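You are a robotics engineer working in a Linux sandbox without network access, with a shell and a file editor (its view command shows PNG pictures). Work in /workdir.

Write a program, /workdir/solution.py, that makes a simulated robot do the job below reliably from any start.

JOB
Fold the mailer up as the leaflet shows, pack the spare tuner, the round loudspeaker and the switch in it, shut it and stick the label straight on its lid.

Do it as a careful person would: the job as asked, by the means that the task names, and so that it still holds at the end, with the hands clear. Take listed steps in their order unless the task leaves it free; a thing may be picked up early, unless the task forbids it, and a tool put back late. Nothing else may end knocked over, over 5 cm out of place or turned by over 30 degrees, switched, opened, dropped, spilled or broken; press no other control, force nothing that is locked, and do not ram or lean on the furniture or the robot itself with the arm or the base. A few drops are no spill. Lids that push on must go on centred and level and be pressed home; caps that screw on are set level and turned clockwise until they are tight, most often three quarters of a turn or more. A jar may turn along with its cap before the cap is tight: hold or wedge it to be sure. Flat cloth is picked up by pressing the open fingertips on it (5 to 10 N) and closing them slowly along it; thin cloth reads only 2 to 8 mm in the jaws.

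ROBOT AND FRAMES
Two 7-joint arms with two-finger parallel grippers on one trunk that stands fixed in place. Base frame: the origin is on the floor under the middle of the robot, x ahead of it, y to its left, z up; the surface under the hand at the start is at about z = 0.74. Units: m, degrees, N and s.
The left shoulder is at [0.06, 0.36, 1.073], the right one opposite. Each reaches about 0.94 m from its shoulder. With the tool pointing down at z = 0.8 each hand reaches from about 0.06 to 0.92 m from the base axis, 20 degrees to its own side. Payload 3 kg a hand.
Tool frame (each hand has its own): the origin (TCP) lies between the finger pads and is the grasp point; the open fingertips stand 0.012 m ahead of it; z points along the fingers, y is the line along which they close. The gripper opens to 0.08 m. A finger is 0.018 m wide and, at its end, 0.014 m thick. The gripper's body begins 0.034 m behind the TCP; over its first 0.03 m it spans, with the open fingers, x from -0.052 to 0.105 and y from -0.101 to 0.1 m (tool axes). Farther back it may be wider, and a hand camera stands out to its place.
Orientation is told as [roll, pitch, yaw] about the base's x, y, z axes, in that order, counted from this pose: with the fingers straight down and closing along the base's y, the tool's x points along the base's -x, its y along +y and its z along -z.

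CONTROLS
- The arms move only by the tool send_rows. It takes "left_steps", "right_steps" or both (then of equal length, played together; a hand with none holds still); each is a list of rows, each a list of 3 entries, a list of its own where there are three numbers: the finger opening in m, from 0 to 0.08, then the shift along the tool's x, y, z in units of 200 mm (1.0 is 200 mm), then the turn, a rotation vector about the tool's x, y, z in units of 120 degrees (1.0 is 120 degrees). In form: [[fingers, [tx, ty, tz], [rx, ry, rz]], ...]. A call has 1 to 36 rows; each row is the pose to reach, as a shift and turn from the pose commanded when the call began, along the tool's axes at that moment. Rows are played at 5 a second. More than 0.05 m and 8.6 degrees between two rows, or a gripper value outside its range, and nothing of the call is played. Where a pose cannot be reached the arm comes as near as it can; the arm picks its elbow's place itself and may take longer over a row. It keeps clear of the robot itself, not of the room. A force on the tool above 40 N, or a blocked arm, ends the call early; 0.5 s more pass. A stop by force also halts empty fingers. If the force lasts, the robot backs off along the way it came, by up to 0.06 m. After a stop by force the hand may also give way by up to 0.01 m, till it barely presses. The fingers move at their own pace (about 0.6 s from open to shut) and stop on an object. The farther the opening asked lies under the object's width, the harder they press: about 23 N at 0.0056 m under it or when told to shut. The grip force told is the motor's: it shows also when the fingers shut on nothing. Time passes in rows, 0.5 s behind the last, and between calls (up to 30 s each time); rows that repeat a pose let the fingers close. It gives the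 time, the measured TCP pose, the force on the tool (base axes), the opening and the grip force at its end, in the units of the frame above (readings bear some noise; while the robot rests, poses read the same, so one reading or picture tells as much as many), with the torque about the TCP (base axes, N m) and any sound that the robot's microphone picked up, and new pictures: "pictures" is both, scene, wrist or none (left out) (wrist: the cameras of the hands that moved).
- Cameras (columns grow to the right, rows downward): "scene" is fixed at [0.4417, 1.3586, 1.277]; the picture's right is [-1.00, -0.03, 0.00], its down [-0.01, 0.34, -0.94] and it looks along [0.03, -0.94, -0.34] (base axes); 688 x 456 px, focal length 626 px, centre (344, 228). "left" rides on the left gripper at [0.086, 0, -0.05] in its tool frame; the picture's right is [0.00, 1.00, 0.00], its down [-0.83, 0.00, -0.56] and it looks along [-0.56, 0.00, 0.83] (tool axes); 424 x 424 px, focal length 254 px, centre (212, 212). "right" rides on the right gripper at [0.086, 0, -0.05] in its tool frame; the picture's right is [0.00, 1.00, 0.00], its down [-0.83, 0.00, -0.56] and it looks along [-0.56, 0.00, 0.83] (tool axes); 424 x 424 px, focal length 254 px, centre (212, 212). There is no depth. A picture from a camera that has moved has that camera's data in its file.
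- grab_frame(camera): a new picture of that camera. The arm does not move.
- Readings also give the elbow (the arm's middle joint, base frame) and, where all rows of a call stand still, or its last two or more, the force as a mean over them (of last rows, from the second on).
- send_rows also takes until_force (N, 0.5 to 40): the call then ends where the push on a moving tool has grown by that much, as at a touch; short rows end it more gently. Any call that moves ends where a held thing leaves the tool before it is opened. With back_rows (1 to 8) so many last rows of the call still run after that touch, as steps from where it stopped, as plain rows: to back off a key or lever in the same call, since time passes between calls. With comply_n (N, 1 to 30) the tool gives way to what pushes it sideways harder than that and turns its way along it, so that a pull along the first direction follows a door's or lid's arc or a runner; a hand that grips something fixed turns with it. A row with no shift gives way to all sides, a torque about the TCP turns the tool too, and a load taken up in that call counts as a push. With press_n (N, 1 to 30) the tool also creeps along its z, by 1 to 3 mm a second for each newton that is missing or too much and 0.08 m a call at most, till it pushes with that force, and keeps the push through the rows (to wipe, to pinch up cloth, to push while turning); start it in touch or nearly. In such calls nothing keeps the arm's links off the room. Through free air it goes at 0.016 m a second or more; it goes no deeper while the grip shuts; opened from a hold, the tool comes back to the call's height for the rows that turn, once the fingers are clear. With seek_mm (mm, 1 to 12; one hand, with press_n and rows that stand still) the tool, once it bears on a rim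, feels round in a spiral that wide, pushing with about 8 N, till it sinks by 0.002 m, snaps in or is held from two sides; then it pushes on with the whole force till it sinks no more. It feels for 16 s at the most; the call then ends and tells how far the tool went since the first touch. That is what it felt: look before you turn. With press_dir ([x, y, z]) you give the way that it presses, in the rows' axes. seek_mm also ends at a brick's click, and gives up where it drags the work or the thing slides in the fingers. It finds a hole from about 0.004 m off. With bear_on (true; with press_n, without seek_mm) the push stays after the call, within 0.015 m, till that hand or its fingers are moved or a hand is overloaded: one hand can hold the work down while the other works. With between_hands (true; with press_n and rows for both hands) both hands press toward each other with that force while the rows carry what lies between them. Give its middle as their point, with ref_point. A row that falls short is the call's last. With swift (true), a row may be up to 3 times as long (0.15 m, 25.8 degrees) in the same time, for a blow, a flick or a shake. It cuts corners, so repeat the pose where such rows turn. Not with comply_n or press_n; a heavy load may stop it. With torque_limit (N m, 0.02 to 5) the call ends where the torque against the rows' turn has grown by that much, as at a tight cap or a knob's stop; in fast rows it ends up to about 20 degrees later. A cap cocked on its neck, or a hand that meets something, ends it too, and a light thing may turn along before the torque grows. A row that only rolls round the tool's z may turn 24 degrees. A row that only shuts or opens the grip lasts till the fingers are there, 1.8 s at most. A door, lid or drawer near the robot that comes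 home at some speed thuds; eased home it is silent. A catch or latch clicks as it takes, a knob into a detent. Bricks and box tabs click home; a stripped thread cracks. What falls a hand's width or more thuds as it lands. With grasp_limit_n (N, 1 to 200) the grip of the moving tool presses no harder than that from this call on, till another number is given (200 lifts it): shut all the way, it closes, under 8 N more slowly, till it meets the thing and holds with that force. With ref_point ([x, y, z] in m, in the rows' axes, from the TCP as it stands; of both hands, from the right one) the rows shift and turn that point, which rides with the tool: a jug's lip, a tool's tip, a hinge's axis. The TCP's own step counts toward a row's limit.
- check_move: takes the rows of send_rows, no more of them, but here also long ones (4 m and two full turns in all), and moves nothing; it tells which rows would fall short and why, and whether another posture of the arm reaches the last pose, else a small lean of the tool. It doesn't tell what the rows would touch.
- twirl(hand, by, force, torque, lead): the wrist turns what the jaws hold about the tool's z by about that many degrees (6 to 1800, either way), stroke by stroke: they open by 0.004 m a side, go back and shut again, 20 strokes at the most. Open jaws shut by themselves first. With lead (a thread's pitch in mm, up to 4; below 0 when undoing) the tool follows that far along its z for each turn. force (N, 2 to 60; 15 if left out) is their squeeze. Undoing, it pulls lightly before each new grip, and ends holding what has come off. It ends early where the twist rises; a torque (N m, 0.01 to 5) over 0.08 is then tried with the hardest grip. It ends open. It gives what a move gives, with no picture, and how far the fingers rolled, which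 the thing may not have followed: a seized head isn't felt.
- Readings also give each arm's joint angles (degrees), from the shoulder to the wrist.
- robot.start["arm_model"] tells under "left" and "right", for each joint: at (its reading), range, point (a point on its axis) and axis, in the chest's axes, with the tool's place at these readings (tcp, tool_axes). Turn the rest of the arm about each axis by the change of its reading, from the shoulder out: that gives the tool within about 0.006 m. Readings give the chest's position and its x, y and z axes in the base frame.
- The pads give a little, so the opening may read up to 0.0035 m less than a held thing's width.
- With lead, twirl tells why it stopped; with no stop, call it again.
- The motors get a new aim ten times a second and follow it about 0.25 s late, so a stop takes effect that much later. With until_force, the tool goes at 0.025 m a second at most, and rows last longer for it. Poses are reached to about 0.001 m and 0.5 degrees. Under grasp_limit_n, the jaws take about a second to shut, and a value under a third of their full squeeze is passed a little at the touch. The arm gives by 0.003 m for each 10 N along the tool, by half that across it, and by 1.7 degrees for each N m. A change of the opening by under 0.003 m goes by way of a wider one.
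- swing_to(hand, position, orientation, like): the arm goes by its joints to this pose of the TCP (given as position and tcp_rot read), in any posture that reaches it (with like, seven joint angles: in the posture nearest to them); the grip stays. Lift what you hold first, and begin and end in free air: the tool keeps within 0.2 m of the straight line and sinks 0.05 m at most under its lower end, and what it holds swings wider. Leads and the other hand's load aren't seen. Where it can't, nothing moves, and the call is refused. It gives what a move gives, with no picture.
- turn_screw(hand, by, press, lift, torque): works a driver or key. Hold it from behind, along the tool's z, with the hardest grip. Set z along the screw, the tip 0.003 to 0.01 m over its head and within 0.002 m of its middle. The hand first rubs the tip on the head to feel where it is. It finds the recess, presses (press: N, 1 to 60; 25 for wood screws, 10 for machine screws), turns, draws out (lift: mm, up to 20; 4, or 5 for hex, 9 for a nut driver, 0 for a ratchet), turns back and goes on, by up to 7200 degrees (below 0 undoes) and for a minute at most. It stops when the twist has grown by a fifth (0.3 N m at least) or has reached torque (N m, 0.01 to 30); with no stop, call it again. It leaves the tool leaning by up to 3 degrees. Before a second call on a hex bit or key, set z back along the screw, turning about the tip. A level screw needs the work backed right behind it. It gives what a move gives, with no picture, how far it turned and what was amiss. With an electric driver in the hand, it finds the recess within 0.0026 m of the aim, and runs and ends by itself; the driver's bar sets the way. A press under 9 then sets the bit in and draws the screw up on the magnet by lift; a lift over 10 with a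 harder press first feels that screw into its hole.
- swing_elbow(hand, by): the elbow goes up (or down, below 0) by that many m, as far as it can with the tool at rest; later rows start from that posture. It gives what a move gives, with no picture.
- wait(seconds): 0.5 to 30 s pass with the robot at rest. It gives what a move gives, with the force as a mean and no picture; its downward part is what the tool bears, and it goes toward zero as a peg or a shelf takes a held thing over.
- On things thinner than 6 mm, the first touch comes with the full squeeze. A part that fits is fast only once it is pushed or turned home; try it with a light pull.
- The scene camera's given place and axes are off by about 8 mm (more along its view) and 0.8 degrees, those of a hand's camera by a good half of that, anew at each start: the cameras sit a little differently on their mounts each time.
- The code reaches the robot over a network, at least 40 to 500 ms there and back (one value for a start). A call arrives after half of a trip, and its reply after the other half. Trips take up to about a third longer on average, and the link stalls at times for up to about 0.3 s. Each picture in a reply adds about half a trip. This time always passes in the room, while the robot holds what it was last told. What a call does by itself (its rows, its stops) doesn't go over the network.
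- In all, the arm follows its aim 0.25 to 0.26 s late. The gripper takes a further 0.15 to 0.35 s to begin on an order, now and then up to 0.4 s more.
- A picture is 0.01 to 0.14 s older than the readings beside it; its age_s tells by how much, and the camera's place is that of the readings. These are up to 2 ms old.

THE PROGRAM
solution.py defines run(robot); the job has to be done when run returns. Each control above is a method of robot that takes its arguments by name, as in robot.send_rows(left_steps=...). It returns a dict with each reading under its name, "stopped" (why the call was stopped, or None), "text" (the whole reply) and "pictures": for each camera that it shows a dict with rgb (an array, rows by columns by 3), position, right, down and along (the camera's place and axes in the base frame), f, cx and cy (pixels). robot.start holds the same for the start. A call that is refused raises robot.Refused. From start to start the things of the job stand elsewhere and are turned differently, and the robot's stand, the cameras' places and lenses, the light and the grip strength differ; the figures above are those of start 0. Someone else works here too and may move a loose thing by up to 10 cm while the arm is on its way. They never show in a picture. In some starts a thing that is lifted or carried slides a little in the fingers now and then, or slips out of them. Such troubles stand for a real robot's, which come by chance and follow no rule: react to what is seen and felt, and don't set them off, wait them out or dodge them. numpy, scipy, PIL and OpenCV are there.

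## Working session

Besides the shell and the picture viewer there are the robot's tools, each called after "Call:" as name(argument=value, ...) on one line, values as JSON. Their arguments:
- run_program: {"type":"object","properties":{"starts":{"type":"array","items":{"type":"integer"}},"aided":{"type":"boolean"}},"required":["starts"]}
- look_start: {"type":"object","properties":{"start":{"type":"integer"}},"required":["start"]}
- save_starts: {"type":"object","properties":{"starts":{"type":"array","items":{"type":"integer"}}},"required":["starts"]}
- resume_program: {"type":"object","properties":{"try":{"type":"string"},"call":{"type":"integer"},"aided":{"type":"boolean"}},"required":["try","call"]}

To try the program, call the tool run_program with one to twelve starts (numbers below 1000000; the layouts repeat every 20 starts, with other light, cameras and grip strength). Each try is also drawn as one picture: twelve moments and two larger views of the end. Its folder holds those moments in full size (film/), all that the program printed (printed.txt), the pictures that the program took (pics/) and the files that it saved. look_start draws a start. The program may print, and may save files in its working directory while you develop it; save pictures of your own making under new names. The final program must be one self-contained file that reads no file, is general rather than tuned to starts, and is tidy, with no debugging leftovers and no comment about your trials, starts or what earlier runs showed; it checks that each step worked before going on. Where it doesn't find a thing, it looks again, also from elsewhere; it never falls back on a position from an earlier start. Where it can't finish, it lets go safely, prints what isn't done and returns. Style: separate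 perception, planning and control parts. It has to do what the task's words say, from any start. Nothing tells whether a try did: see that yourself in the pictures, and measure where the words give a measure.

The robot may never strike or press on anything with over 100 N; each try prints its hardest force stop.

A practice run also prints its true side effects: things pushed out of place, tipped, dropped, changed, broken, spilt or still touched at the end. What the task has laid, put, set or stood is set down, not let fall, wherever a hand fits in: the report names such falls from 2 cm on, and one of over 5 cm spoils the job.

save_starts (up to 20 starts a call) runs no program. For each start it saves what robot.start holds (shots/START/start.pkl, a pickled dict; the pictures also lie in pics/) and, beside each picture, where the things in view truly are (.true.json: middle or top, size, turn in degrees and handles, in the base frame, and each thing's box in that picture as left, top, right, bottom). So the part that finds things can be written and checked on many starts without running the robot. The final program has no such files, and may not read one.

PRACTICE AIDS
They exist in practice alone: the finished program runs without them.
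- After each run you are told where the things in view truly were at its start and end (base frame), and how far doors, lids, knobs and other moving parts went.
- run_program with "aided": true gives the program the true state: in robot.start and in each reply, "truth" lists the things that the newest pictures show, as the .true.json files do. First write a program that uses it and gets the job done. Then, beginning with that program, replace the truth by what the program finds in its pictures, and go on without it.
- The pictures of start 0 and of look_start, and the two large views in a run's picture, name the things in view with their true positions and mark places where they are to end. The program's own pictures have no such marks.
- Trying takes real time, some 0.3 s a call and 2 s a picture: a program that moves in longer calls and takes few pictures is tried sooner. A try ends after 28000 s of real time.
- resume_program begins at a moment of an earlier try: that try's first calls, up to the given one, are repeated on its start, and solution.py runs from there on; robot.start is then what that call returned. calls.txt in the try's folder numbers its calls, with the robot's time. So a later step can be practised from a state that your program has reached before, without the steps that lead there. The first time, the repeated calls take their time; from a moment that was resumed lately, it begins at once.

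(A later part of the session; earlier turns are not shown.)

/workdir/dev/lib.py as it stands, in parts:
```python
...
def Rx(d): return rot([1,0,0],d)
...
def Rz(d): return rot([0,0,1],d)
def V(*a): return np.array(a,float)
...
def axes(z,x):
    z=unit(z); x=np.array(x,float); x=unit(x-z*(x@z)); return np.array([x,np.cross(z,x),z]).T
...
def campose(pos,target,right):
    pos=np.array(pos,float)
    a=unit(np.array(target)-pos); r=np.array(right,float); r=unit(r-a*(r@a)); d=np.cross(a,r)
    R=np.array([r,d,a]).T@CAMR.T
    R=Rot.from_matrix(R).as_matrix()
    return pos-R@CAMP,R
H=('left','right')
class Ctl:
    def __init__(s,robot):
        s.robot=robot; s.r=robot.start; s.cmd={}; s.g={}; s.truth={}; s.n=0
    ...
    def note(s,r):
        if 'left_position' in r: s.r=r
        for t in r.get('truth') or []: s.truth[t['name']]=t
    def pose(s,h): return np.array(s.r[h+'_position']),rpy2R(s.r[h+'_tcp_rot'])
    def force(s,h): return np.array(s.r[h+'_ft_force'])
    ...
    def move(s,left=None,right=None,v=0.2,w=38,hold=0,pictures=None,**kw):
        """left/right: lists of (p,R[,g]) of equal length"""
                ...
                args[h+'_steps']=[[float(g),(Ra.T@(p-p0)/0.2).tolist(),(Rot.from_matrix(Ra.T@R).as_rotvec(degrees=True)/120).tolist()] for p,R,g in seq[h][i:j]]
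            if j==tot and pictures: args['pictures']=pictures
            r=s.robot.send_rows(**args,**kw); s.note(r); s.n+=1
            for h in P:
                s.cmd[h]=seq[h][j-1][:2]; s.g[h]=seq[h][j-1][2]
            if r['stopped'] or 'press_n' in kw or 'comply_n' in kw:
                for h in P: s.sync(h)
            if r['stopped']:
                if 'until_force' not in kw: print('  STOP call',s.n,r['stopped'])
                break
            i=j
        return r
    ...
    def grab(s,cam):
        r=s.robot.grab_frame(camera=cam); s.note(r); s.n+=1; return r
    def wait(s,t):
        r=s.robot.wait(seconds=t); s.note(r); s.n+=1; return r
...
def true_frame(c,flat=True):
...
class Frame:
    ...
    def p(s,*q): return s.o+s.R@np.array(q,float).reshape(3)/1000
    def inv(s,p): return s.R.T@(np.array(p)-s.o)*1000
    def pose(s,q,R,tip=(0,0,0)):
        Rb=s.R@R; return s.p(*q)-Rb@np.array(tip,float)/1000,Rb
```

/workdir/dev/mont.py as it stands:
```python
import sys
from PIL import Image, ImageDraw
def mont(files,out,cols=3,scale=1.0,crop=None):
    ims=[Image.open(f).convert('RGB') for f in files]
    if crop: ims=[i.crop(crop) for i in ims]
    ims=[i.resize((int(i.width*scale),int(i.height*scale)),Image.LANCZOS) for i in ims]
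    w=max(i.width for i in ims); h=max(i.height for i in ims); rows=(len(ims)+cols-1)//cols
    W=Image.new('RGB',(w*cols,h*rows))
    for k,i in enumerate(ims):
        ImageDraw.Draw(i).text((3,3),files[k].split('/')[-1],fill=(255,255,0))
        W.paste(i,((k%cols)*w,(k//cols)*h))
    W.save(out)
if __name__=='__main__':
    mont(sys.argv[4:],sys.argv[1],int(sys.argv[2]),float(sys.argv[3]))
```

```bash
cd /workdir; head -11 runs/004_start18/printed.txt | cut -c1-130;  python3 dev/mont.py view/m.png 2 1.0 $(ls runs/004_start18/pics/*scene.png | head -5|tail -4)
```

```text
[0.4383 0.0414 0.74  ] -97.97363028036014
down R [  60.1 -129.9   11.6] F [ 0.2 -0.6  0. ] L [-69.8  -0.4  17.6] [-0.6 -4.7 13.9] bw=0 fw=0 lbe=0 lfe=0 liw=-0 low=0 lwt=-0 
-124 R [  60.6 -123.9   11.7] F [0.5 0.4 0.3] L [-69.8  -0.4  17.6] [-0.4 -4.  14.2] bw=0 fw=0 lbe=0 lfe=0 liw=-0 low=0 lwt=-0 lid
-122 R [  60.  -122.2   12. ] F [-0.2 -0.6  0. ] L [-69.8  -0.4  17.6] [ 0.2 -4.1 14.5] bw=0 fw=0 lbe=0 lfe=0 liw=-0 low=0 lwt=-0 
-121 R [  60.  -121.2   12. ] F [-0.6 -2.2  0.6] L [-69.9  -0.3  17.6] [ 0.5 -4.1 13. ] bw=0 fw=0 lbe=0 lfe=0 liw=-0 low=0 lwt=-0 
-120 R [  60.  -121.1   12. ] F [ 0.5 -2.   1.2] L [-69.9  -0.2  17.6] [-0.1 -3.1 14.4] bw=0 fw=0 lbe=0 lfe=0 liw=-0 low=0 lwt=-0 
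5 R [  60.3 -120.6   17.2] F [-0.2  0.6 -0.1] L [-69.8   0.1  17.6] [-0.7 -3.  12.9] bw=0 fw=1 lbe=0 lfe=0 liw=-0 low=0 lwt=-0 lid
10 R [  60.7 -119.6   21.5] F [0.4 1.  0.4] L [-69.8   0.1  17.6] [ 0.4 -2.2 13.4] bw=0 fw=1 lbe=0 lfe=0 liw=-0 low=0 lwt=-0 lid=-
20 R [  60.2 -117.1   31.8] F [-0.1 -0.  -0.7] L [-69.8   0.   17.7] [-1.5 -2.5 13.9] bw=0 fw=1 lbe=0 lfe=0 liw=-0 low=0 lwt=-0 li
30 R [  60.2 -114.5   39.1] F [ 0.1 -0.4  0. ] L [-69.8   0.   17.7] [-0.4 -2.7 13. ] bw=0 fw=1 lbe=0 lfe=0 liw=-0 low=0 lwt=-0 li
-100 R [  60.7 -100.6   39.3] F [-1.2  0.3  0. ] L [-69.8   0.   17.7] [ 0.3 -3.  13.9] bw=0 fw=1 lbe=0 lfe=0 liw=-0 low=0 lwt=-0 
```

View /workdir/view/m.png

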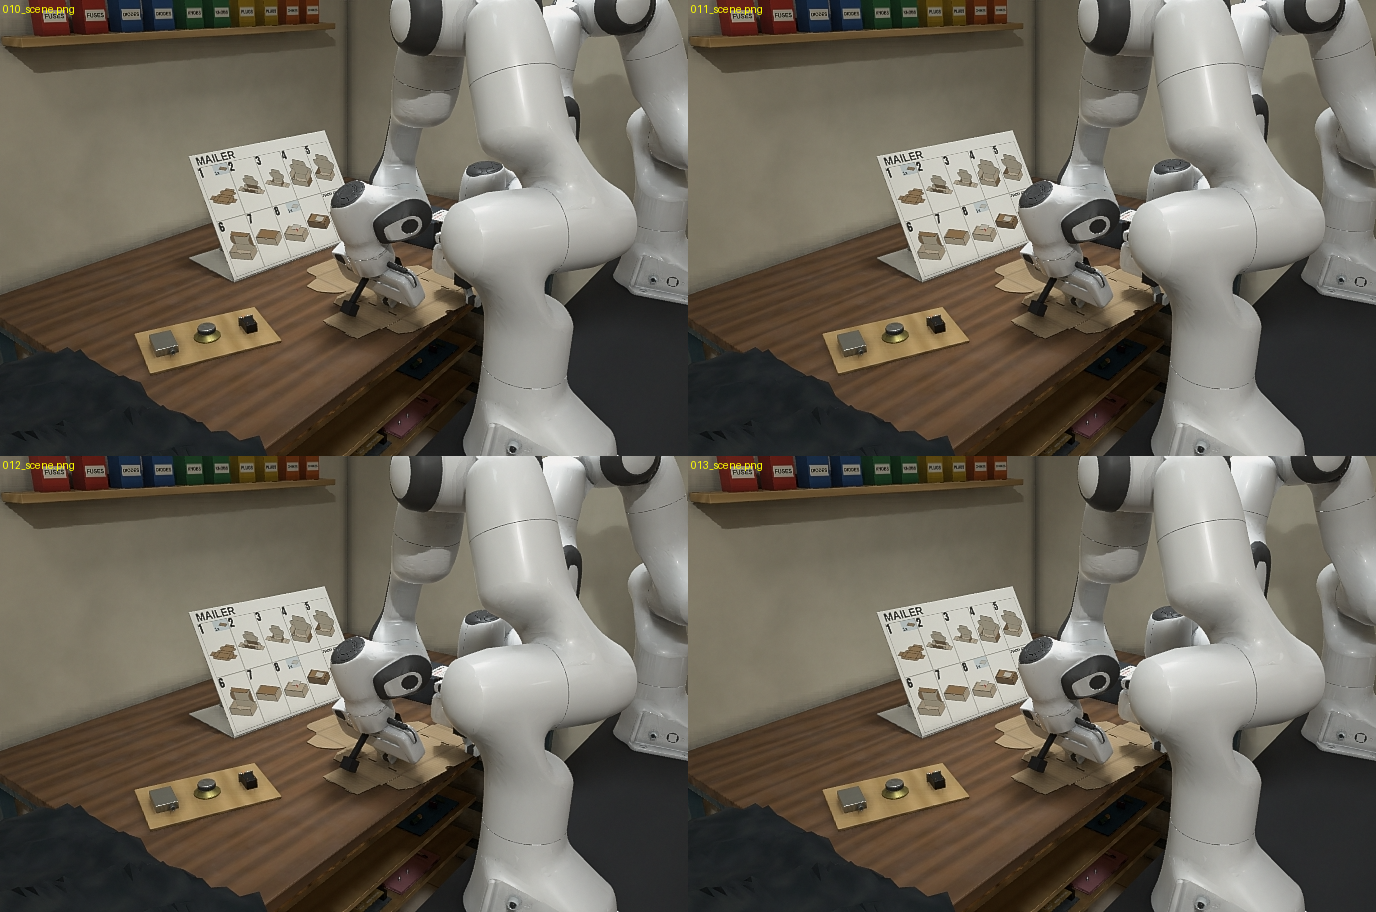

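```bash
cd /workdir; cat > dev/x2.py <<'E'
def run(robot):
    c=Ctl(robot); M=true_frame(c); print(M.o,M.yaw)
    RL=axes((0,0,-1),(0,1,0))
    RR=axes((0,0,-1),(0,-1,0))
    def rep(t):
        print(t,'R',M.inv(c.pose('right')[0]).round(1),'F',(M.R.T@c.force('right')).round(1),'L',M.inv(c.pose('left')[0]).round(1),(M.R.T@c.force('left')).round(1),'fw',c.truth.get('mailer front wall',{}).get('now'),c.truth['mailer']['centre'],c.truth['mailer']['tilt'])
    X=-35
    RL=Rz(-20)@RL
    c.move(left=(M.p(-150,45,250),M.R@Rz(-70)@RL,0.0),right=(*M.pose((X,-130,100),RR),0.0))
    c.move(left=(*M.pose((X,45,100),Rz(-0)@RL),0.0) if 0 else (M.p(-150,45,250),M.R@Rz(70)@RL,0.0)) if 0 else None
    RL=axes((0,0,-1),(-0.6,1,0))
    c.move(left=(M.p(-150,45,250),M.R@axes((0,0,-1),(-1,0,0)),0.0))
    c.move(left=(M.p(-150,45,250),M.R@RL,0.0))
    c.move(left=M.pose((X,45,100),RL))
    c.move(left=M.pose((X,45,20),RL),right=M.pose((X,-130,20),RR))
    c.move(left=M.pose((X,45,9),RL),right=M.pose((X,-130,12.3),RR),v=0.02,hold=3); rep('down')
    c.move(right=M.pose((X,-120,12.3),RR),v=0.02,hold=3); rep('near')
    c.move(right=M.pose((X,-110,12.3),RR),v=0.005,until_force=4); rep('touch')
    q=M.inv(c.cmd['right'][0]); r=-53.5-(q[1]+8.5)-1; print(r)
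    def tip(a): return (X,-53.5-r*np.cos(np.radians(a))-8.5,12.3+r*np.sin(np.radians(a)))
    c.move(right=M.pose(tip(0),RR),v=0.01,hold=3); rep(0)
    for a in (5,10,20,30):
        c.move(right=M.pose(tip(a),RR),v=0.02,hold=3,pictures='wrist'); rep(a)
    if c.truth['mailer front wall']['now']<10: return
    z=0.3+53.3*0.5+12
    for y in (-90,-80,-70,-62):
        c.move(right=M.pose((X,y,z+10),RR),v=0.04,hold=8,pictures='wrist'); rep(y)
    c.move(right=M.pose((X,-130,z+10),RR),v=0.04,hold=3,pictures='wrist'); rep('rel')
    c.wait(10); c.grab('right'); rep('10s')
    c.wait(30); c.grab('right'); rep('30s')
E
python3 - <<'E'
s=open('/workdir/dev/x2.py').read().split('\n')
s=[l for l in s if 'Rz(-70)' not in l and 'Rz(70)' not in l and 'Rz(-20)' not in l]
i=[k for k,l in enumerate(s) if 'X=-35' in l][0]
s.insert(i+1,"    c.move(right=(*M.pose((X,-130,100),RR),0.0))")
open('/workdir/dev/x2.py','w').write('\n'.join(s))
E
cat dev/lib.py dev/x2.py > solution.py
```

```text
(no output)
```

Call:
run_program(starts=[18], aided=true)

```text
start 18: the program ran to its end; ended at 27 s after 13 calls; force stops 0; side effects: none; picture: runs/005_start18/film.png
truly, at the start (base frame, m): mailer middle [0.438, 0.041, 0.741], turned -98.0 degrees; spare tuner middle [0.67, 0.503, 0.753], turned 65.0 degrees; mailer inside top [0.442, 0.041, 0.743], turned -98.0 degrees; round loudspeaker middle [0.641, 0.428, 0.757], turned -25.0 degrees; switch middle [0.608, 0.355, 0.755], turned -25.0 degrees; label middle [0.537, -0.276, 0.815], turned -89.0 degrees; mailer right back ear middle [0.501, -0.082, 0.741], turned to 0.0 degrees (shut 90.0, open 0.0); mailer right lid wing middle [0.584, -0.082, 0.741], turned to 0.0 degrees (shut 90.0, open 0.0); mailer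 right outer wall middle [0.422, -0.078, 0.741], turned to -0.0 degrees (shut 90.0, open 0.0); mailer right wall top middle [0.417, -0.109, 0.741], turned to 0.0 degrees (shut 90.0, open 0.0); mailer right inner wall middle [0.413, -0.139, 0.741], turned to 0.0 degrees (shut 90.0, open 0.0); mailer back wall middle [0.519, 0.03, 0.741], turned to -0.0 degrees (shut 90.0, open 0.0); mailer lid middle [0.597, 0.019, 0.741], turned to -0.0 degrees (shut 90.0, open 0.0); label feeder middle [0.587, -0.276, 0.777], turned -89.0 degrees; mailer right front ear middle [0.344, -0.06, 0.741], turned to -0.0 degrees (shut 90.0, open 0.0); mailer left inner wall middle [0.463, 0.222, 0.741], turned to 0.0 degrees (shut 90.0, open 0.0)
truly, at the end (base frame, m): mailer middle [0.439, 0.041, 0.742], turned -98.0 degrees; spare tuner middle [0.67, 0.503, 0.753], turned 65.0 degrees; round loudspeaker middle [0.641, 0.428, 0.757], turned -25.0 degrees; switch middle [0.608, 0.355, 0.755], turned -25.0 degrees; mailer front wall middle [0.359, 0.053, 0.742], turned to -0.0 degrees (shut 90.0, open 0.0); mailer back wall middle [0.519, 0.03, 0.741], turned to 0.0 degrees (shut 90.0, open 0.0); mailer left back ear middle [0.534, 0.142, 0.741], turned to 0.0 degrees (shut 90.0, open 0.0); mailer left outer wall middle [0.456, 0.161, 0.742], turned to -0.0 degrees (shut 90.0, open 0.0); mailer left front ear middle [0.376, 0.165, 0.742], turned to 0.0 degrees (shut 90.0, open 0.0); mailer left wall top middle [0.46, 0.192, 0.742], turned to -0.0 degrees (shut 90.0, open 0.0); mailer left lid wing middle [0.613, 0.12, 0.741], turned to 0.0 degrees (shut 90.0, open 0.0); mailer lid middle [0.598, 0.019, 0.741], turned to -0.0 degrees (shut 90.0, open 0.0); mailer left inner wall middle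 [0.464, 0.222, 0.742], turned to -0.0 degrees (shut 90.0, open 0.0); mailer right front ear middle [0.344, -0.06, 0.742], turned to 0.0 degrees (shut 90.0, open 0.0); mailer right back ear middle [0.502, -0.082, 0.742], turned to 0.0 degrees (shut 90.0, open 0.0); mailer right outer wall middle [0.422, -0.078, 0.742], turned to 0.0 degrees (shut 90.0, open 0.0)
truly, parts that move: mailer right back ear turns from 90 (shut) to 0 (open) degrees: 0 at the start, 0 to 0 on the way, 0 at the end; mailer right lid wing turns from 90 (shut) to 0 (open) degrees: 0 at the start, 0 to 0 on the way, 0 at the end; mailer right outer wall turns from 90 (shut) to 0 (open) degrees: -0 at the start, -0 to -0 on the way, 0 at the end; mailer right wall top turns from 90 (shut) to 0 (open) degrees: 0 at the start, 0 to 0 on the way, 0 at the end; mailer right inner wall turns from 90 (shut) to 0 (open) degrees: 0 at the start, 0 to 0 on the way, 0 at the end; mailer back wall turns from 90 (shut) to 0 (open) degrees: -0 at the start, -0 to -0 on the way, 0 at the end; mailer lid turns from 90 (shut) to 0 (open) degrees: -0 at the start, -0 to -0 on the way, -0 at the end; mailer right front ear turns from 90 (shut) to 0 (open) degrees: -0 at the start, -0 to -0 on the way, 0 at the end
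[0.4383 0.0414 0.74  ] -97.97363028036014
down R [ -34.8 -130.3   11.7] F [ 0.1  0.7 -0.3] L [-55.6  44.3  35.3] [0.9 0.2 0. ] fw -0.0 [0.438, 0.041, 0.741] 0
near R [ -34.6 -120.6   11.6] F [-0.1  0.5  0.4] L [-55.6  44.4  35.3] [ 0.1 -0.1  0.7] fw -0.0 [0.438, 0.041, 0.741] 0
touch R [ -34.8 -118.4   11.8] F [-0.   0.1 -0.2] L [-55.7  44.3  35.3] [-1.  -0.2 -0.2] fw -0.0 [0.438, 0.041, 0.741] 0
47.00000000000003
0 R [ -34.9 -116.6   11.4] F [ 0.2  0.  -0.1] L [-55.6  44.3  35.3] [ 0.2 -0.3  0.4] fw -0.0 [0.439, 0.041, 0.742] 0
5 R [ -34.9 -116.6   11.4] F [-1.   0.5 -0.5] L [-55.6  44.3  35.3] [-0.4  0.   0.4] fw -0.0 [0.439, 0.041, 0.742] 0
10 R [ -35.  -116.6   12.6] F [-0.1 -0.1  0.2] L [-55.7  44.3  35.3] [-0.7 -0.2  0.7] fw -0.0 [0.439, 0.041, 0.742] 0
20 R [ -35.1 -116.6   12.6] F [ 0.8 -0.1  0.1] L [-55.6  44.3  35.3] [ 0.3 -0.4  0.3] fw -0.0 [0.439, 0.041, 0.742] 0
30 R [ -35.  -116.6   12.6] F [0.1 0.2 0.8] L [-55.6  44.3  35.3] [-0.  -0.7  0. ] fw -0.0 [0.439, 0.041, 0.742] 0
```

```bash
cd /workdir; python3 - <<'E'
s=open('dev/lib.py').read()
s=s.replace("""        for t in r.get('truth') or []""","""        extra=[l for l in r['text'].split('\\n') if not (l.split(':')[0] in r or 'joints allow' in l or l=='taken')]
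        if extra: log('  #',s.n+1,' | '.join(extra)[:400])
        for t in r.get('truth') or []""")
s=s.replace("H=('left','right')","""H=('left','right')
def log(*a):
    with open('log.txt','a') as f: print(*a,file=f)""")
s=s.replace("print('  STOP","log('  STOP")
open('dev/lib.py','w').write(s)
E
cat > dev/x2.py <<'E'
def run(robot):
    c=Ctl(robot); M=true_frame(c)
    RR=axes((0,0,-1),(1,0,0))
    def rep(t):
        log(t,'R',M.inv(c.pose('right')[0]).round(1),'F',(M.R.T@c.force('right')).round(1),'g',c.r['right_gripper_width'],c.r['right_gripper_force'],'L',M.inv(c.pose('left')[0]).round(1),(M.R.T@c.force('left')).round(1),'fw',c.truth.get('mailer front wall',{}).get('now'),c.truth['mailer']['centre'],c.truth['mailer']['tilt'])
    X=45
    p,R=campose(M.p(-220,-90,120),M.p(X,-80,20),M.R@V(0,1,0))
    c.move(left=(p+V(0,0.05,0.1),R),right=(*M.pose((X,-80,100),RR),0.07))
    c.move(left=(p,R))
    def ps(a,g,dz=0):
        # pivot: outer tip edge of the finger on the base
        R=Rx(-a)@RR; piv=V(X,-46+14,2.5+dz); return (M.p(*(piv+Rx(-a)@V(0,-14-g/2,12))),M.R@R,g/1000)
    c.move(right=ps(-1.7,70,8))
    c.move(right=ps(-1.7,70,-3),v=0.02,hold=3); rep('down')
    c.move(right=[ps(-1.7,g,-3) for g in (66,62,60)],hold=4,grasp_limit_n=10);c.grab('left'); rep('sq')
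    for a in (3,10,20,30):
        c.move(right=ps(a,59,-3),w=15,hold=2);c.grab('left'); rep(a)
    c.move(right=[ps(30,g,-3) for g in (65,70,75,80)],hold=2);c.grab('left'); rep('open')
    c.wait(10);c.grab('left'); rep('10s')
E
cat dev/lib.py dev/x2.py > solution.py
```

```text
(no output)
```

Call:
run_program(starts=[18], aided=true)

```text
start 18: the program ran to its end; ended at 32 s after 18 calls; force stops 1, the hardest at 40 N; side effects: pc mailer is still touched; picture: runs/006_start18/film.png
truly, at the start (base frame, m): mailer middle [0.438, 0.041, 0.741], turned -98.0 degrees; spare tuner middle [0.67, 0.503, 0.753], turned 65.0 degrees; mailer inside top [0.442, 0.041, 0.743], turned -98.0 degrees; round loudspeaker middle [0.641, 0.428, 0.757], turned -25.0 degrees; switch middle [0.608, 0.355, 0.755], turned -25.0 degrees; label middle [0.537, -0.276, 0.815], turned -89.0 degrees; mailer right back ear middle [0.501, -0.082, 0.741], turned to 0.0 degrees (shut 90.0, open 0.0); mailer right lid wing middle [0.584, -0.082, 0.741], turned to 0.0 degrees (shut 90.0, open 0.0); mailer right outer wall middle [0.422, -0.078, 0.741], turned to -0.0 degrees (shut 90.0, open 0.0); mailer right wall top middle [0.417, -0.109, 0.741], turned to 0.0 degrees (shut 90.0, open 0.0); mailer right inner wall middle [0.413, -0.139, 0.741], turned to 0.0 degrees (shut 90.0, open 0.0); mailer back wall middle [0.519, 0.03, 0.741], turned to -0.0 degrees (shut 90.0, open 0.0); mailer lid middle [0.597, 0.019, 0.741], turned to -0.0 degrees (shut 90.0, open 0.0); label feeder middle [0.587, -0.276, 0.777], turned -89.0 degrees; mailer right front ear middle [0.344, -0.06, 0.741], turned to -0.0 degrees (shut 90.0, open 0.0); mailer left inner wall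 middle [0.463, 0.222, 0.741], turned to 0.0 degrees (shut 90.0, open 0.0)
truly, at the end (base frame, m): mailer middle [0.443, 0.043, 0.741], turned -98.0 degrees; spare tuner middle [0.67, 0.503, 0.753], turned 65.0 degrees; mailer inside top [0.447, 0.042, 0.743], turned -98.0 degrees; round loudspeaker middle [0.641, 0.428, 0.757], turned -25.0 degrees; switch middle [0.608, 0.355, 0.755], turned -25.0 degrees; mailer front wall middle [0.363, 0.054, 0.742], turned to 1.0 degrees (shut 90.0, open 0.0); mailer right front ear middle [0.349, -0.058, 0.742], turned to 0.0 degrees (shut 90.0, open 0.0); mailer right outer wall middle [0.427, -0.077, 0.742], turned to 0.4 degrees (shut 90.0, open 0.0); mailer left front ear middle [0.38, 0.166, 0.742], turned to 0.0 degrees (shut 90.0, open 0.0); mailer right wall top middle [0.423, -0.108, 0.742], turned to -0.0 degrees (shut 90.0, open 0.0); mailer left outer wall middle [0.46, 0.163, 0.742], turned to 0.1 degrees (shut 90.0, open 0.0); mailer right inner wall middle [0.418, -0.138, 0.742], turned to -0.0 degrees (shut 90.0, open 0.0); mailer left wall top middle [0.464, 0.193, 0.742], turned to 0.0 degrees (shut 90.0, open 0.0); mailer back wall middle [0.524, 0.032, 0.742], turned to 0.0 degrees (shut 90.0, open 0.0); mailer left inner wall middle [0.468, 0.223, 0.742], turned to 0.0 degrees (shut 90.0, open 0.0); mailer right back ear middle [0.507, -0.08, 0.742], turned to 0.0 degrees (shut 90.0, open 0.0)
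truly, parts that move: mailer right back ear turns from 90 (shut) to 0 (open) degrees: 0 at the start, 0 to 0 on the way, 0 at the end; mailer right lid wing turns from 90 (shut) to 0 (open) degrees: 0 at the start, 0 to 0 on the way, 0 at the end; mailer right outer wall turns from 90 (shut) to 0 (open) degrees: -0 at the start, -0 to 0.4 on the way, 0.4 at the end; mailer right wall top turns from 90 (shut) to 0 (open) degrees: 0 at the start, 0 to 0 on the way, -0 at the end; mailer right inner wall turns from 90 (shut) to 0 (open) degrees: 0 at the start, 0 to 0 on the way, -0 at the end; mailer back wall turns from 90 (shut) to 0 (open) degrees: -0 at the start, -0 to -0 on the way, 0 at the end; mailer lid turns from 90 (shut) to 0 (open) degrees: -0 at the start, -0 to -0 on the way, -0 at the end; mailer right front ear turns from 90 (shut) to 0 (open) degrees: -0 at the start, -0 to -0 on the way, 0 at the end
```

```bash
cd /workdir; d=$(ls -d runs/* | tail -1); cat $d/log.txt; python3 dev/mont.py view/m.png 3 1.0 $(ls $d/pics/*left.png | tail -n +2|head -6)
```

```text
down R [ 45.2 -80.8  13.3] F [ 3.4 -1.6 11.9] g 0.0703 0.1 L [-119.4  -87.7  127.7] [-0.2  0.3  1.3] fw 0.0 [0.438, 0.042, 0.741] 0
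sq R [ 43.7 -77.   13.9] F [ 1.  -3.  10.1] g 0.0624 5.9 L [-119.5  -87.7  127.7] [ 0.2 -0.4 -0.7] fw 0.3 [0.439, 0.044, 0.741] 0
3 R [ 43.2 -74.9  16.5] F [-1.  -2.1  6.4] g 0.059 0.0 L [-119.4  -87.6  127.7] [-1.3 -0.2 -0.1] fw 1.0 [0.441, 0.043, 0.741] 0
10 R [ 44.3 -72.7  21.5] F [-1.9  0.4  5.5] g 0.059 0.1 L [-119.6  -87.7  127.7] [-0.1 -0.2 -0.4] fw 0.9 [0.441, 0.043, 0.741] 0
20 R [ 44.3 -68.5  28.2] F [ 0.7 -0.4  7.7] g 0.0587 0.0 L [-119.4  -87.7  127.7] [ 0.1 -0.7 -0.2] fw 0.9 [0.442, 0.043, 0.741] 0
30 R [ 44.3 -63.   34.7] F [0.5 0.1 7.4] g 0.0586 0.2 L [-119.5  -87.6  127.7] [ 0.2 -0.2 -0.3] fw 0.9 [0.442, 0.043, 0.741] 0
  STOP call 15 stopped in row 3 (right hand): the force on the tool passed its limit at 40 N (the readings are from after the stop); the commanded pose is now the measured one
open R [ 44.1 -67.   38.2] F [ 1.2 -1.8  5.7] g 0.0743 0.1 L [-119.5  -87.5  127.7] [-0.7 -0.2 -0.6] fw 1.0 [0.444, 0.043, 0.741] 0
10s R [ 44.  -66.6  37.8] F [-0.3 -0.5  3.5] g 0.0708 0.1 L [-119.5  -87.6  127.7] [ 0.6 -0.3 -0.7] fw 1.0 [0.443, 0.043, 0.741] 0
```

View /workdir/view/m.png

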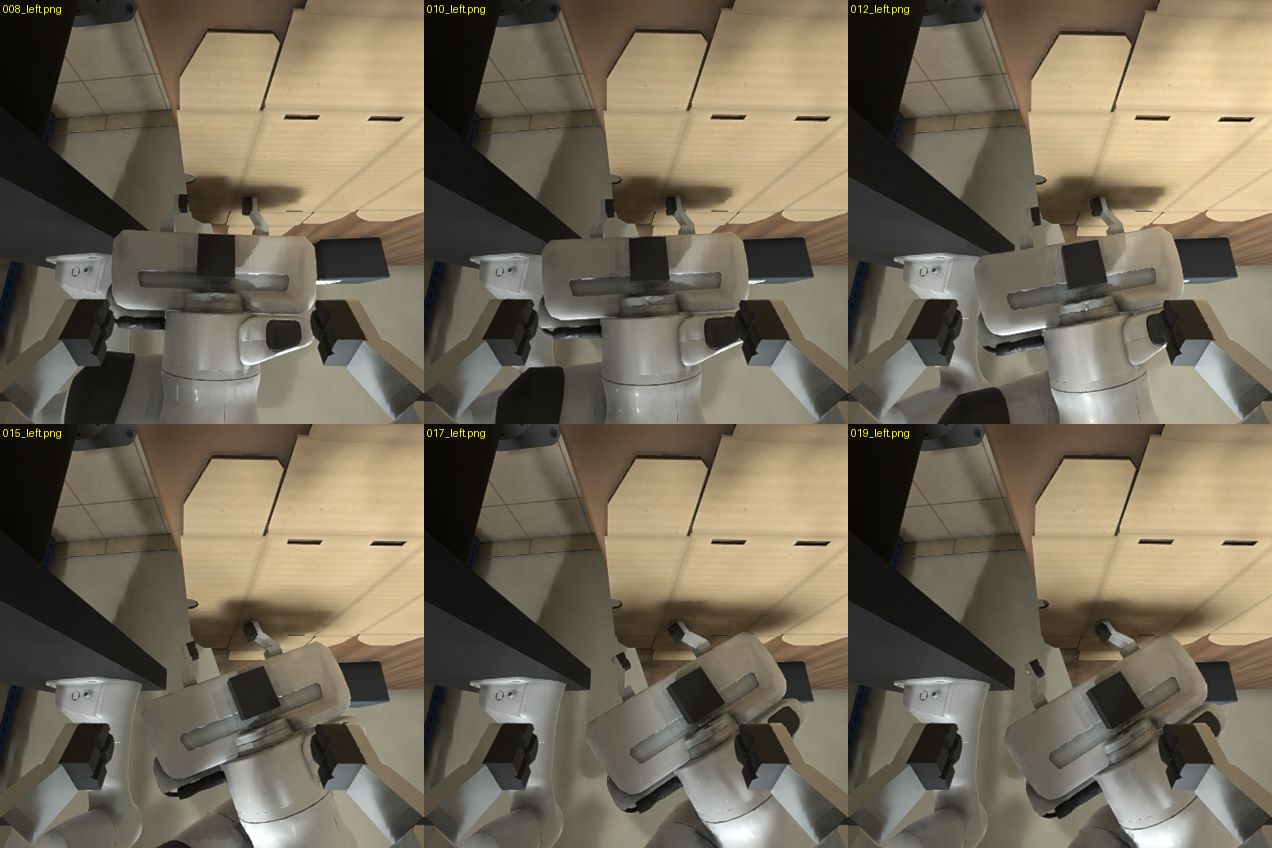

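```bash
cd /workdir; cat > dev/x2.py <<'E'
def run(robot):
    c=Ctl(robot); M=true_frame(c)
    RR=axes((0,0,-1),(1,0,0))
    def rep(t):
        log(t,'L',M.inv(c.pose('left')[0]).round(1),'F',(M.R.T@c.force('left')).round(2),'R',M.inv(c.pose('right')[0]).round(1),(M.R.T@c.force('right')).round(1),'fw',c.truth.get('mailer front wall',{}).get('now'),c.truth['mailer']['centre'],c.truth['mailer']['yaw'],c.truth['mailer']['tilt'])
    c.move(right=(*M.pose((30,0,100),RR),0.07))
    c.move(right=M.pose((30,0,20),RR))
    c.move(right=M.pose((30,0,12),RR),v=0.02,hold=3); rep('down')
    c.move(right=M.pose((30,-25,12),RR),v=0.02,hold=3); rep('drag')
    c.move(right=M.pose((30,-50,12),RR),v=0.02,hold=3); rep('drag')
    c.move(right=M.pose((30,-50,200),RR),pictures='both'); rep('up')
    M=true_frame(c); log(M.o,M.yaw)
    RL=axes((0,1,-1),(0,1,1))
    c.move(right=(*M.pose((75,15,100),RR),0.04))
    c.move(right=M.pose((75,15,20),RR))
    c.move(right=M.pose((75,15,10),RR),v=0.02,hold=3); rep('down')
    RL=axes((0.3,1,-1.2),(0,1,1)); RL=axes((0,1,-1.2),(0,1,1))
    X=-70
    c.move(left=(M.p(-200,-120,250),M.R@axes((0,0.3,-1),(-1,0,0)),0.0))
    c.move(left=(M.p(X-30,-150,150),M.R@axes((0,0.6,-1),(-1,1,0)),0.0))
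    c.move(left=M.pose((X,-130,100),RL)); rep('above')
    tip=(8.5,0,11.4)
    c.move(left=M.pose((X,-125,-3),RL,tip),v=0.1,pictures='wrist'); rep('below')
    c.move(left=M.pose((X,-104,-6),RL,tip),v=0.05,hold=3,pictures='wrist'); rep('under')
    def at(a,r=46): return M.pose((X,-53.5-r*np.cos(np.radians(a)),r*np.sin(np.radians(a))),RL,tip)
    for a in (0,4,8,15,30):
        c.move(left=at(a),v=0.03);c.wait(2);c.grab('left'); rep(a)
    c.move(left=at(0),v=0.03);c.wait(2);c.grab('left'); rep('rel')
    for a in (30,45,60):
        c.move(left=at(a),v=0.03);c.wait(2);c.grab('left'); rep(a)
    c.move(left=[at(30),at(0)],v=0.05);c.wait(1);c.grab('left'); rep('rel')
    for a in (45,60,75,90):
        c.move(left=at(a),v=0.03);c.wait(2);c.grab('left'); rep(a)
    c.move(left=[at(60),at(30),at(10)],v=0.05);c.wait(1);c.grab('left'); rep('rel')
    c.wait(10);c.grab('left'); rep('10s')
    c.wait(30);c.grab('left'); rep('30s')
E
cat dev/lib.py dev/x2.py > solution.py
```

```text
(no output)
```

Call:
run_program(starts=[18], aided=true)

```text
start 18: the program ran to its end; ended at 132 s after 63 calls; force stops 0; side effects: pc mailer is still touched; picture: runs/007_start18/film.png
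truly, at the start (base frame, m): mailer middle [0.438, 0.041, 0.741], turned -98.0 degrees; spare tuner middle [0.67, 0.503, 0.753], turned 65.0 degrees; mailer inside top [0.442, 0.041, 0.743], turned -98.0 degrees; round loudspeaker middle [0.641, 0.428, 0.757], turned -25.0 degrees; switch middle [0.608, 0.355, 0.755], turned -25.0 degrees; label middle [0.537, -0.276, 0.815], turned -89.0 degrees; mailer right back ear middle [0.501, -0.082, 0.741], turned to 0.0 degrees (shut 90.0, open 0.0); mailer right lid wing middle [0.584, -0.082, 0.741], turned to 0.0 degrees (shut 90.0, open 0.0); mailer right outer wall middle [0.422, -0.078, 0.741], turned to -0.0 degrees (shut 90.0, open 0.0); mailer right wall top middle [0.417, -0.109, 0.741], turned to 0.0 degrees (shut 90.0, open 0.0); mailer right inner wall middle [0.413, -0.139, 0.741], turned to 0.0 degrees (shut 90.0, open 0.0); mailer back wall middle [0.519, 0.03, 0.741], turned to -0.0 degrees (shut 90.0, open 0.0); mailer lid middle [0.597, 0.019, 0.741], turned to -0.0 degrees (shut 90.0, open 0.0); label feeder middle [0.587, -0.276, 0.777], turned -89.0 degrees; mailer right front ear middle [0.344, -0.06, 0.741], turned to -0.0 degrees (shut 90.0, open 0.0); mailer left inner wall middle [0.463, 0.222, 0.741], turned to 0.0 degrees (shut 90.0, open 0.0)
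truly, at the end (base frame, m): mailer middle [0.421, 0.047, 0.741], turned -99.0 degrees; spare tuner middle [0.67, 0.503, 0.753], turned 65.0 degrees; mailer inside top [0.425, 0.047, 0.743], turned -99.0 degrees; round loudspeaker middle [0.641, 0.428, 0.757], turned -25.0 degrees; switch middle [0.608, 0.355, 0.755], turned -25.0 degrees; mailer right outer wall middle [0.403, -0.072, 0.742], turned to 0.0 degrees (shut 90.0, open 0.0); mailer right back ear middle [0.483, -0.077, 0.742], turned to 0.0 degrees (shut 90.0, open 0.0); mailer right wall top middle [0.398, -0.103, 0.742], turned to -0.0 degrees (shut 90.0, open 0.0); mailer back wall middle [0.501, 0.035, 0.741], turned to 0.0 degrees (shut 90.0, open 0.0); mailer right front ear middle [0.325, -0.053, 0.742], turned to 0.1 degrees (shut 90.0, open 0.0); mailer right inner wall middle [0.394, -0.133, 0.742], turned to -0.0 degrees (shut 90.0, open 0.0); mailer front wall middle [0.341, 0.06, 0.742], turned to 0.0 degrees (shut 90.0, open 0.0); mailer right lid wing middle [0.565, -0.078, 0.742], turned to 0.0 degrees (shut 90.0, open 0.0); mailer lid middle [0.58, 0.023, 0.742], turned to -0.0 degrees (shut 90.0, open 0.0); mailer left outer wall middle [0.439, 0.167, 0.741], turned to -0.0 degrees (shut 90.0, open 0.0); mailer left back ear middle [0.517, 0.147, 0.742], turned to 0.0 degrees (shut 90.0, open 0.0)
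truly, parts that move: mailer right back ear turns from 90 (shut) to 0 (open) degrees: 0 at the start, 0 to 0 on the way, 0 at the end; mailer right lid wing turns from 90 (shut) to 0 (open) degrees: 0 at the start, 0 to 0 on the way, 0 at the end; mailer right outer wall turns from 90 (shut) to 0 (open) degrees: -0 at the start, -0 to -0 on the way, 0 at the end; mailer right wall top turns from 90 (shut) to 0 (open) degrees: 0 at the start, 0 to 0 on the way, -0 at the end; mailer right inner wall turns from 90 (shut) to 0 (open) degrees: 0 at the start, 0 to 0 on the way, -0 at the end; mailer back wall turns from 90 (shut) to 0 (open) degrees: -0 at the start, -0 to -0 on the way, 0 at the end; mailer lid turns from 90 (shut) to 0 (open) degrees: -0 at the start, -0 to -0 on the way, -0 at the end; mailer right front ear turns from 90 (shut) to 0 (open) degrees: -0 at the start, -0 to 0.1 on the way, 0.1 at the end
```

```bash
cd /workdir; d=$(ls -d runs/* | tail -1); cat $d/log.txt
```

```text
down L [-325.1  -72.9  303.6] F [-0.86 -0.32  0.1 ] R [30.8 -0.1 15.2] [ 4.1 -2.3 11. ] fw 0.0 [0.438, 0.042, 0.741] -98.0 0
drag L [-325.1  -72.8  303.5] F [0.26 1.05 0.5 ] R [ 30.7 -23.2  15.4] [1.7 3.9 7.6] fw 0.0 [0.43, 0.044, 0.741] -98.0 0
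drag L [-325.   -72.8  303.5] F [0.26 0.34 1.2 ] R [ 29.4 -49.4  15.2] [1.4 1.8 9.1] fw -0.0 [0.421, 0.047, 0.741] -99.0 0
up L [-325.2  -72.5  303.3] F [-0.75  0.3  -0.8 ] R [ 30.6 -51.1 199.4] [-0.5  1.7 -1. ] fw -0.0 [0.421, 0.047, 0.742] -99.0 0
[0.4249 0.046  0.74  ] -99.18687705745891
down L [-321.   -65.9  303.6] F [-0.51 -0.59  0.1 ] R [74.4 15.2 15.2] [ 2.3 -1.1 13.8] fw 0.0 [0.421, 0.047, 0.741] -99.0 0
above L [-201.5 -114.   245. ] F [ 0.72 -0.09  0.1 ] R [74.2 15.2 15.2] [ 3.4 -1.4 14. ] fw 0.0 [0.421, 0.047, 0.741] -99.0 0
below L [-201.5 -114.   245. ] F [ 0.29 -0.56  0.5 ] R [74.2 15.2 15.2] [ 3.3 -1.7 14.5] fw 0.0 [0.421, 0.047, 0.741] -99.0 0
under L [-201.5 -114.   245. ] F [-0.08  1.1  -0.4 ] R [74.2 15.2 15.2] [ 2.5 -1.3 14.7] fw 0.0 [0.421, 0.047, 0.741] -99.0 0
0 L [-202.  -113.8  245.4] F [0.05 0.31 0.3 ] R [74.1 15.3 15.2] [ 2.3 -1.3 14.4] fw 0.0 [0.421, 0.047, 0.741] -99.0 0
4 L [-205.  -114.4  247.9] F [-1.2  -0.09 -0.7 ] R [74.1 15.3 15.2] [ 2.8 -1.8 14. ] fw 0.0 [0.421, 0.047, 0.741] -99.0 0
8 L [-207.1 -114.9  250.1] F [ 0.53  0.49 -0.6 ] R [74.1 15.3 15.2] [ 1.7 -1.5 14.2] fw 0.0 [0.421, 0.047, 0.741] -99.0 0
15 L [-211.2 -115.9  253.5] F [-0.05 -0.31 -0.8 ] R [74.  15.4 15.2] [ 1.9 -1.9 14. ] fw 0.0 [0.421, 0.047, 0.741] -99.0 0
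30 L [-221.5 -117.1  258.7] F [-0.2  -0.03  0.  ] R [74.  15.4 15.2] [ 1.6 -1.4 15.2] fw 0.0 [0.421, 0.047, 0.741] -99.0 0
rel L [-203.2 -113.8  245.5] F [-1.1  -0.69  0.4 ] R [74.  15.4 15.2] [ 1.1 -1.4 14.9] fw 0.0 [0.421, 0.047, 0.741] -99.0 0
30 L [-221.5 -117.8  259.3] F [ 0.03 -0.2  -0.1 ] R [73.9 15.5 15.2] [ 0.9 -1.3 14.3] fw 0.0 [0.421, 0.047, 0.741] -99.0 0
45 L [-232.9 -117.9  262.4] F [-0.62  0.1   0.1 ] R [73.9 15.5 15.2] [ 1.7 -0.8 13.8] fw 0.0 [0.421, 0.047, 0.741] -99.0 0
60 L [-244.3 -116.   262.4] F [ 0.52 -0.73  0.3 ] R [73.9 15.5 15.2] [ 2.1 -0.8 13.9] fw 0.0 [0.421, 0.047, 0.741] -99.0 0
rel L [-202.9 -113.4  245.4] F [-0.58 -0.19 -0.2 ] R [73.9 15.5 15.2] [ 2.5 -1.9 13.3] fw 0.0 [0.421, 0.047, 0.741] -99.0 0
45 L [-233.6 -116.8  262.3] F [-0.11  0.08  0.1 ] R [73.7 15.8 15.1] [ 2.9 -1.8 14.6] fw 0.0 [0.421, 0.047, 0.741] -99.0 0
60 L [-244.8 -115.9  262.6] F [-0.34  0.25  0.2 ] R [73.7 15.8 15.1] [ 2.2 -0.9 14.3] fw 0.0 [0.421, 0.047, 0.741] -99.0 0
75 L [-257.5 -114.8  259.1] F [-0.41 -0.57  0.6 ] R [73.7 15.8 15.1] [ 1.4 -1.  13.1] fw 0.0 [0.421, 0.047, 0.741] -99.0 0
90 L [-260.5 -114.   257.2] F [-0.94 -0.46 -0.2 ] R [73.7 15.8 15.1] [ 2.4 -1.2 13.6] fw 0.0 [0.421, 0.047, 0.741] -99.0 0
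rel L [-201.1 -116.5  254.1] F [-0.28 -0.15  0.1 ] R [73.7 15.8 15.1] [ 2.  -1.7 13.3] fw 0.0 [0.421, 0.047, 0.741] -99.0 0
10s L [-201.1 -116.5  254.1] F [-0.12 -0.53 -0.4 ] R [73.6 15.7 15.1] [ 1.6 -0.3 14. ] fw 0.0 [0.421, 0.047, 0.741] -99.0 0
30s L [-201.2 -116.5  254.1] F [-0.38 -0.16  0.3 ] R [73.5 15.8 15.1] [ 1.  -1.1 13.3] fw 0.0 [0.421, 0.047, 0.741] -99.0 0
```

```bash
cd /workdir; python3 - <<'E'
s=open('dev/lib.py').read()
s=s.replace("""if not (l.split(':')[0] in r or 'joints allow' in l or l=='taken')]""","""if not (l.split(':')[0].replace('left_','').replace('right_','') in ('clock','position','tcp_rot','ft_force','moment','gripper_width','gripper_force','joint angles','elbow','chest position','chest axes','taken') or 'joints allow' in l)]""")
open('dev/lib.py','w').write(s)
E
cat > dev/x3.py <<'E'
def run(robot):
    c=Ctl(robot); M=Frame((0.4249,0.046),-99.19); X=-70
    log(robot.start['text'])
    r=c.move(left=(M.p(-200,-120,250),M.R@axes((0,0.3,-1),(-1,0,0)),0.0)); log(r['text']); log(list(r))
    p,R=M.p(X-30,-150,150),M.R@axes((0,0.6,-1),(-1,1,0))
    p0,Ra=c.cmd['left']
    r=robot.check_move(left_steps=[[0,(Ra.T@(p-p0)/0.2).tolist(),(Rot.from_matrix(Ra.T@R).as_rotvec(degrees=True)/120).tolist()]]); log(r)
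    r=c.move(left=(p,R)); log(r['text']); log(list(r))
E
cat dev/lib.py dev/x3.py > solution.py; head -14 runs/007_start18/calls.txt
```

```text
1 3.4 s send_rows
2 5.0 s send_rows
3 6.7 s send_rows
4 9.4 s send_rows
5 12.1 s send_rows
6 13.8 s send_rows
7 15.5 s send_rows
8 16.6 s send_rows
9 18.6 s send_rows
10 22.1 s send_rows
11 23.0 s send_rows
12 24.1 s send_rows
13 25.1 s send_rows
14 26.1 s send_rows
```

Call:
resume_program(try="runs/007_start18", call=9, aided=true)

```text
start 18: the program ran to its end; ended at 23 s after 3 calls; force stops 0; side effects: pc mailer is still touched; picture: runs/008_start18/film.png
truly, at the start (base frame, m): mailer middle [0.438, 0.041, 0.741], turned -98.0 degrees; spare tuner middle [0.67, 0.503, 0.753], turned 65.0 degrees; mailer inside top [0.442, 0.041, 0.743], turned -98.0 degrees; round loudspeaker middle [0.641, 0.428, 0.757], turned -25.0 degrees; switch middle [0.608, 0.355, 0.755], turned -25.0 degrees; label middle [0.537, -0.276, 0.815], turned -89.0 degrees; mailer right back ear middle [0.501, -0.082, 0.741], turned to 0.0 degrees (shut 90.0, open 0.0); mailer right lid wing middle [0.584, -0.082, 0.741], turned to 0.0 degrees (shut 90.0, open 0.0); mailer right outer wall middle [0.422, -0.078, 0.741], turned to -0.0 degrees (shut 90.0, open 0.0); mailer right wall top middle [0.417, -0.109, 0.741], turned to 0.0 degrees (shut 90.0, open 0.0); mailer right inner wall middle [0.413, -0.139, 0.741], turned to 0.0 degrees (shut 90.0, open 0.0); mailer back wall middle [0.519, 0.03, 0.741], turned to -0.0 degrees (shut 90.0, open 0.0); mailer lid middle [0.597, 0.019, 0.741], turned to -0.0 degrees (shut 90.0, open 0.0); label feeder middle [0.587, -0.276, 0.777], turned -89.0 degrees; mailer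 right front ear middle [0.344, -0.06, 0.741], turned to -0.0 degrees (shut 90.0, open 0.0); mailer left inner wall middle [0.463, 0.222, 0.741], turned to 0.0 degrees (shut 90.0, open 0.0)
truly, at the end (base frame, m): mailer middle [0.422, 0.047, 0.741], turned -99.0 degrees; spare tuner middle [0.67, 0.503, 0.753], turned 65.0 degrees; mailer inside top [0.426, 0.047, 0.743], turned -99.0 degrees; round loudspeaker middle [0.641, 0.428, 0.757], turned -25.0 degrees; switch middle [0.608, 0.355, 0.755], turned -25.0 degrees; mailer right outer wall middle [0.404, -0.072, 0.741], turned to 0.0 degrees (shut 90.0, open 0.0); mailer right back ear middle [0.483, -0.076, 0.742], turned to 0.0 degrees (shut 90.0, open 0.0); mailer right wall top middle [0.399, -0.103, 0.742], turned to -0.0 degrees (shut 90.0, open 0.0); mailer back wall middle [0.502, 0.035, 0.741], turned to 0.0 degrees (shut 90.0, open 0.0); mailer right front ear middle [0.326, -0.053, 0.742], turned to 0.1 degrees (shut 90.0, open 0.0); mailer right inner wall middle [0.394, -0.133, 0.742], turned to -0.0 degrees (shut 90.0, open 0.0); mailer front wall middle [0.342, 0.059, 0.741], turned to -0.0 degrees (shut 90.0, open 0.0); mailer lid middle [0.58, 0.024, 0.742], turned to 0.0 degrees (shut 90.0, open 0.0); mailer left outer wall middle [0.44, 0.167, 0.742], turned to 0.0 degrees (shut 90.0, open 0.0); mailer left back ear middle [0.517, 0.148, 0.742], turned to 0.0 degrees (shut 90.0, open 0.0); mailer left front ear middle [0.36, 0.171, 0.742], turned to 0.1 degrees (shut 90.0, open 0.0)
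truly, parts that move: mailer right back ear turns from 90 (shut) to 0 (open) degrees: 0 at the start, 0 to 0 on the way, 0 at the end; mailer right lid wing turns from 90 (shut) to 0 (open) degrees: 0 at the start, 0 to 0 on the way, 0 at the end; mailer right outer wall turns from 90 (shut) to 0 (open) degrees: -0 at the start, -0 to -0 on the way, 0 at the end; mailer right wall top turns from 90 (shut) to 0 (open) degrees: 0 at the start, 0 to 0 on the way, -0 at the end; mailer right inner wall turns from 90 (shut) to 0 (open) degrees: 0 at the start, 0 to 0 on the way, -0 at the end; mailer back wall turns from 90 (shut) to 0 (open) degrees: -0 at the start, -0 to -0 on the way, 0 at the end; mailer lid turns from 90 (shut) to 0 (open) degrees: -0 at the start, -0 to -0 on the way, 0 at the end; mailer right front ear turns from 90 (shut) to 0 (open) degrees: -0 at the start, -0 to 0.1 on the way, 0.1 at the end
```

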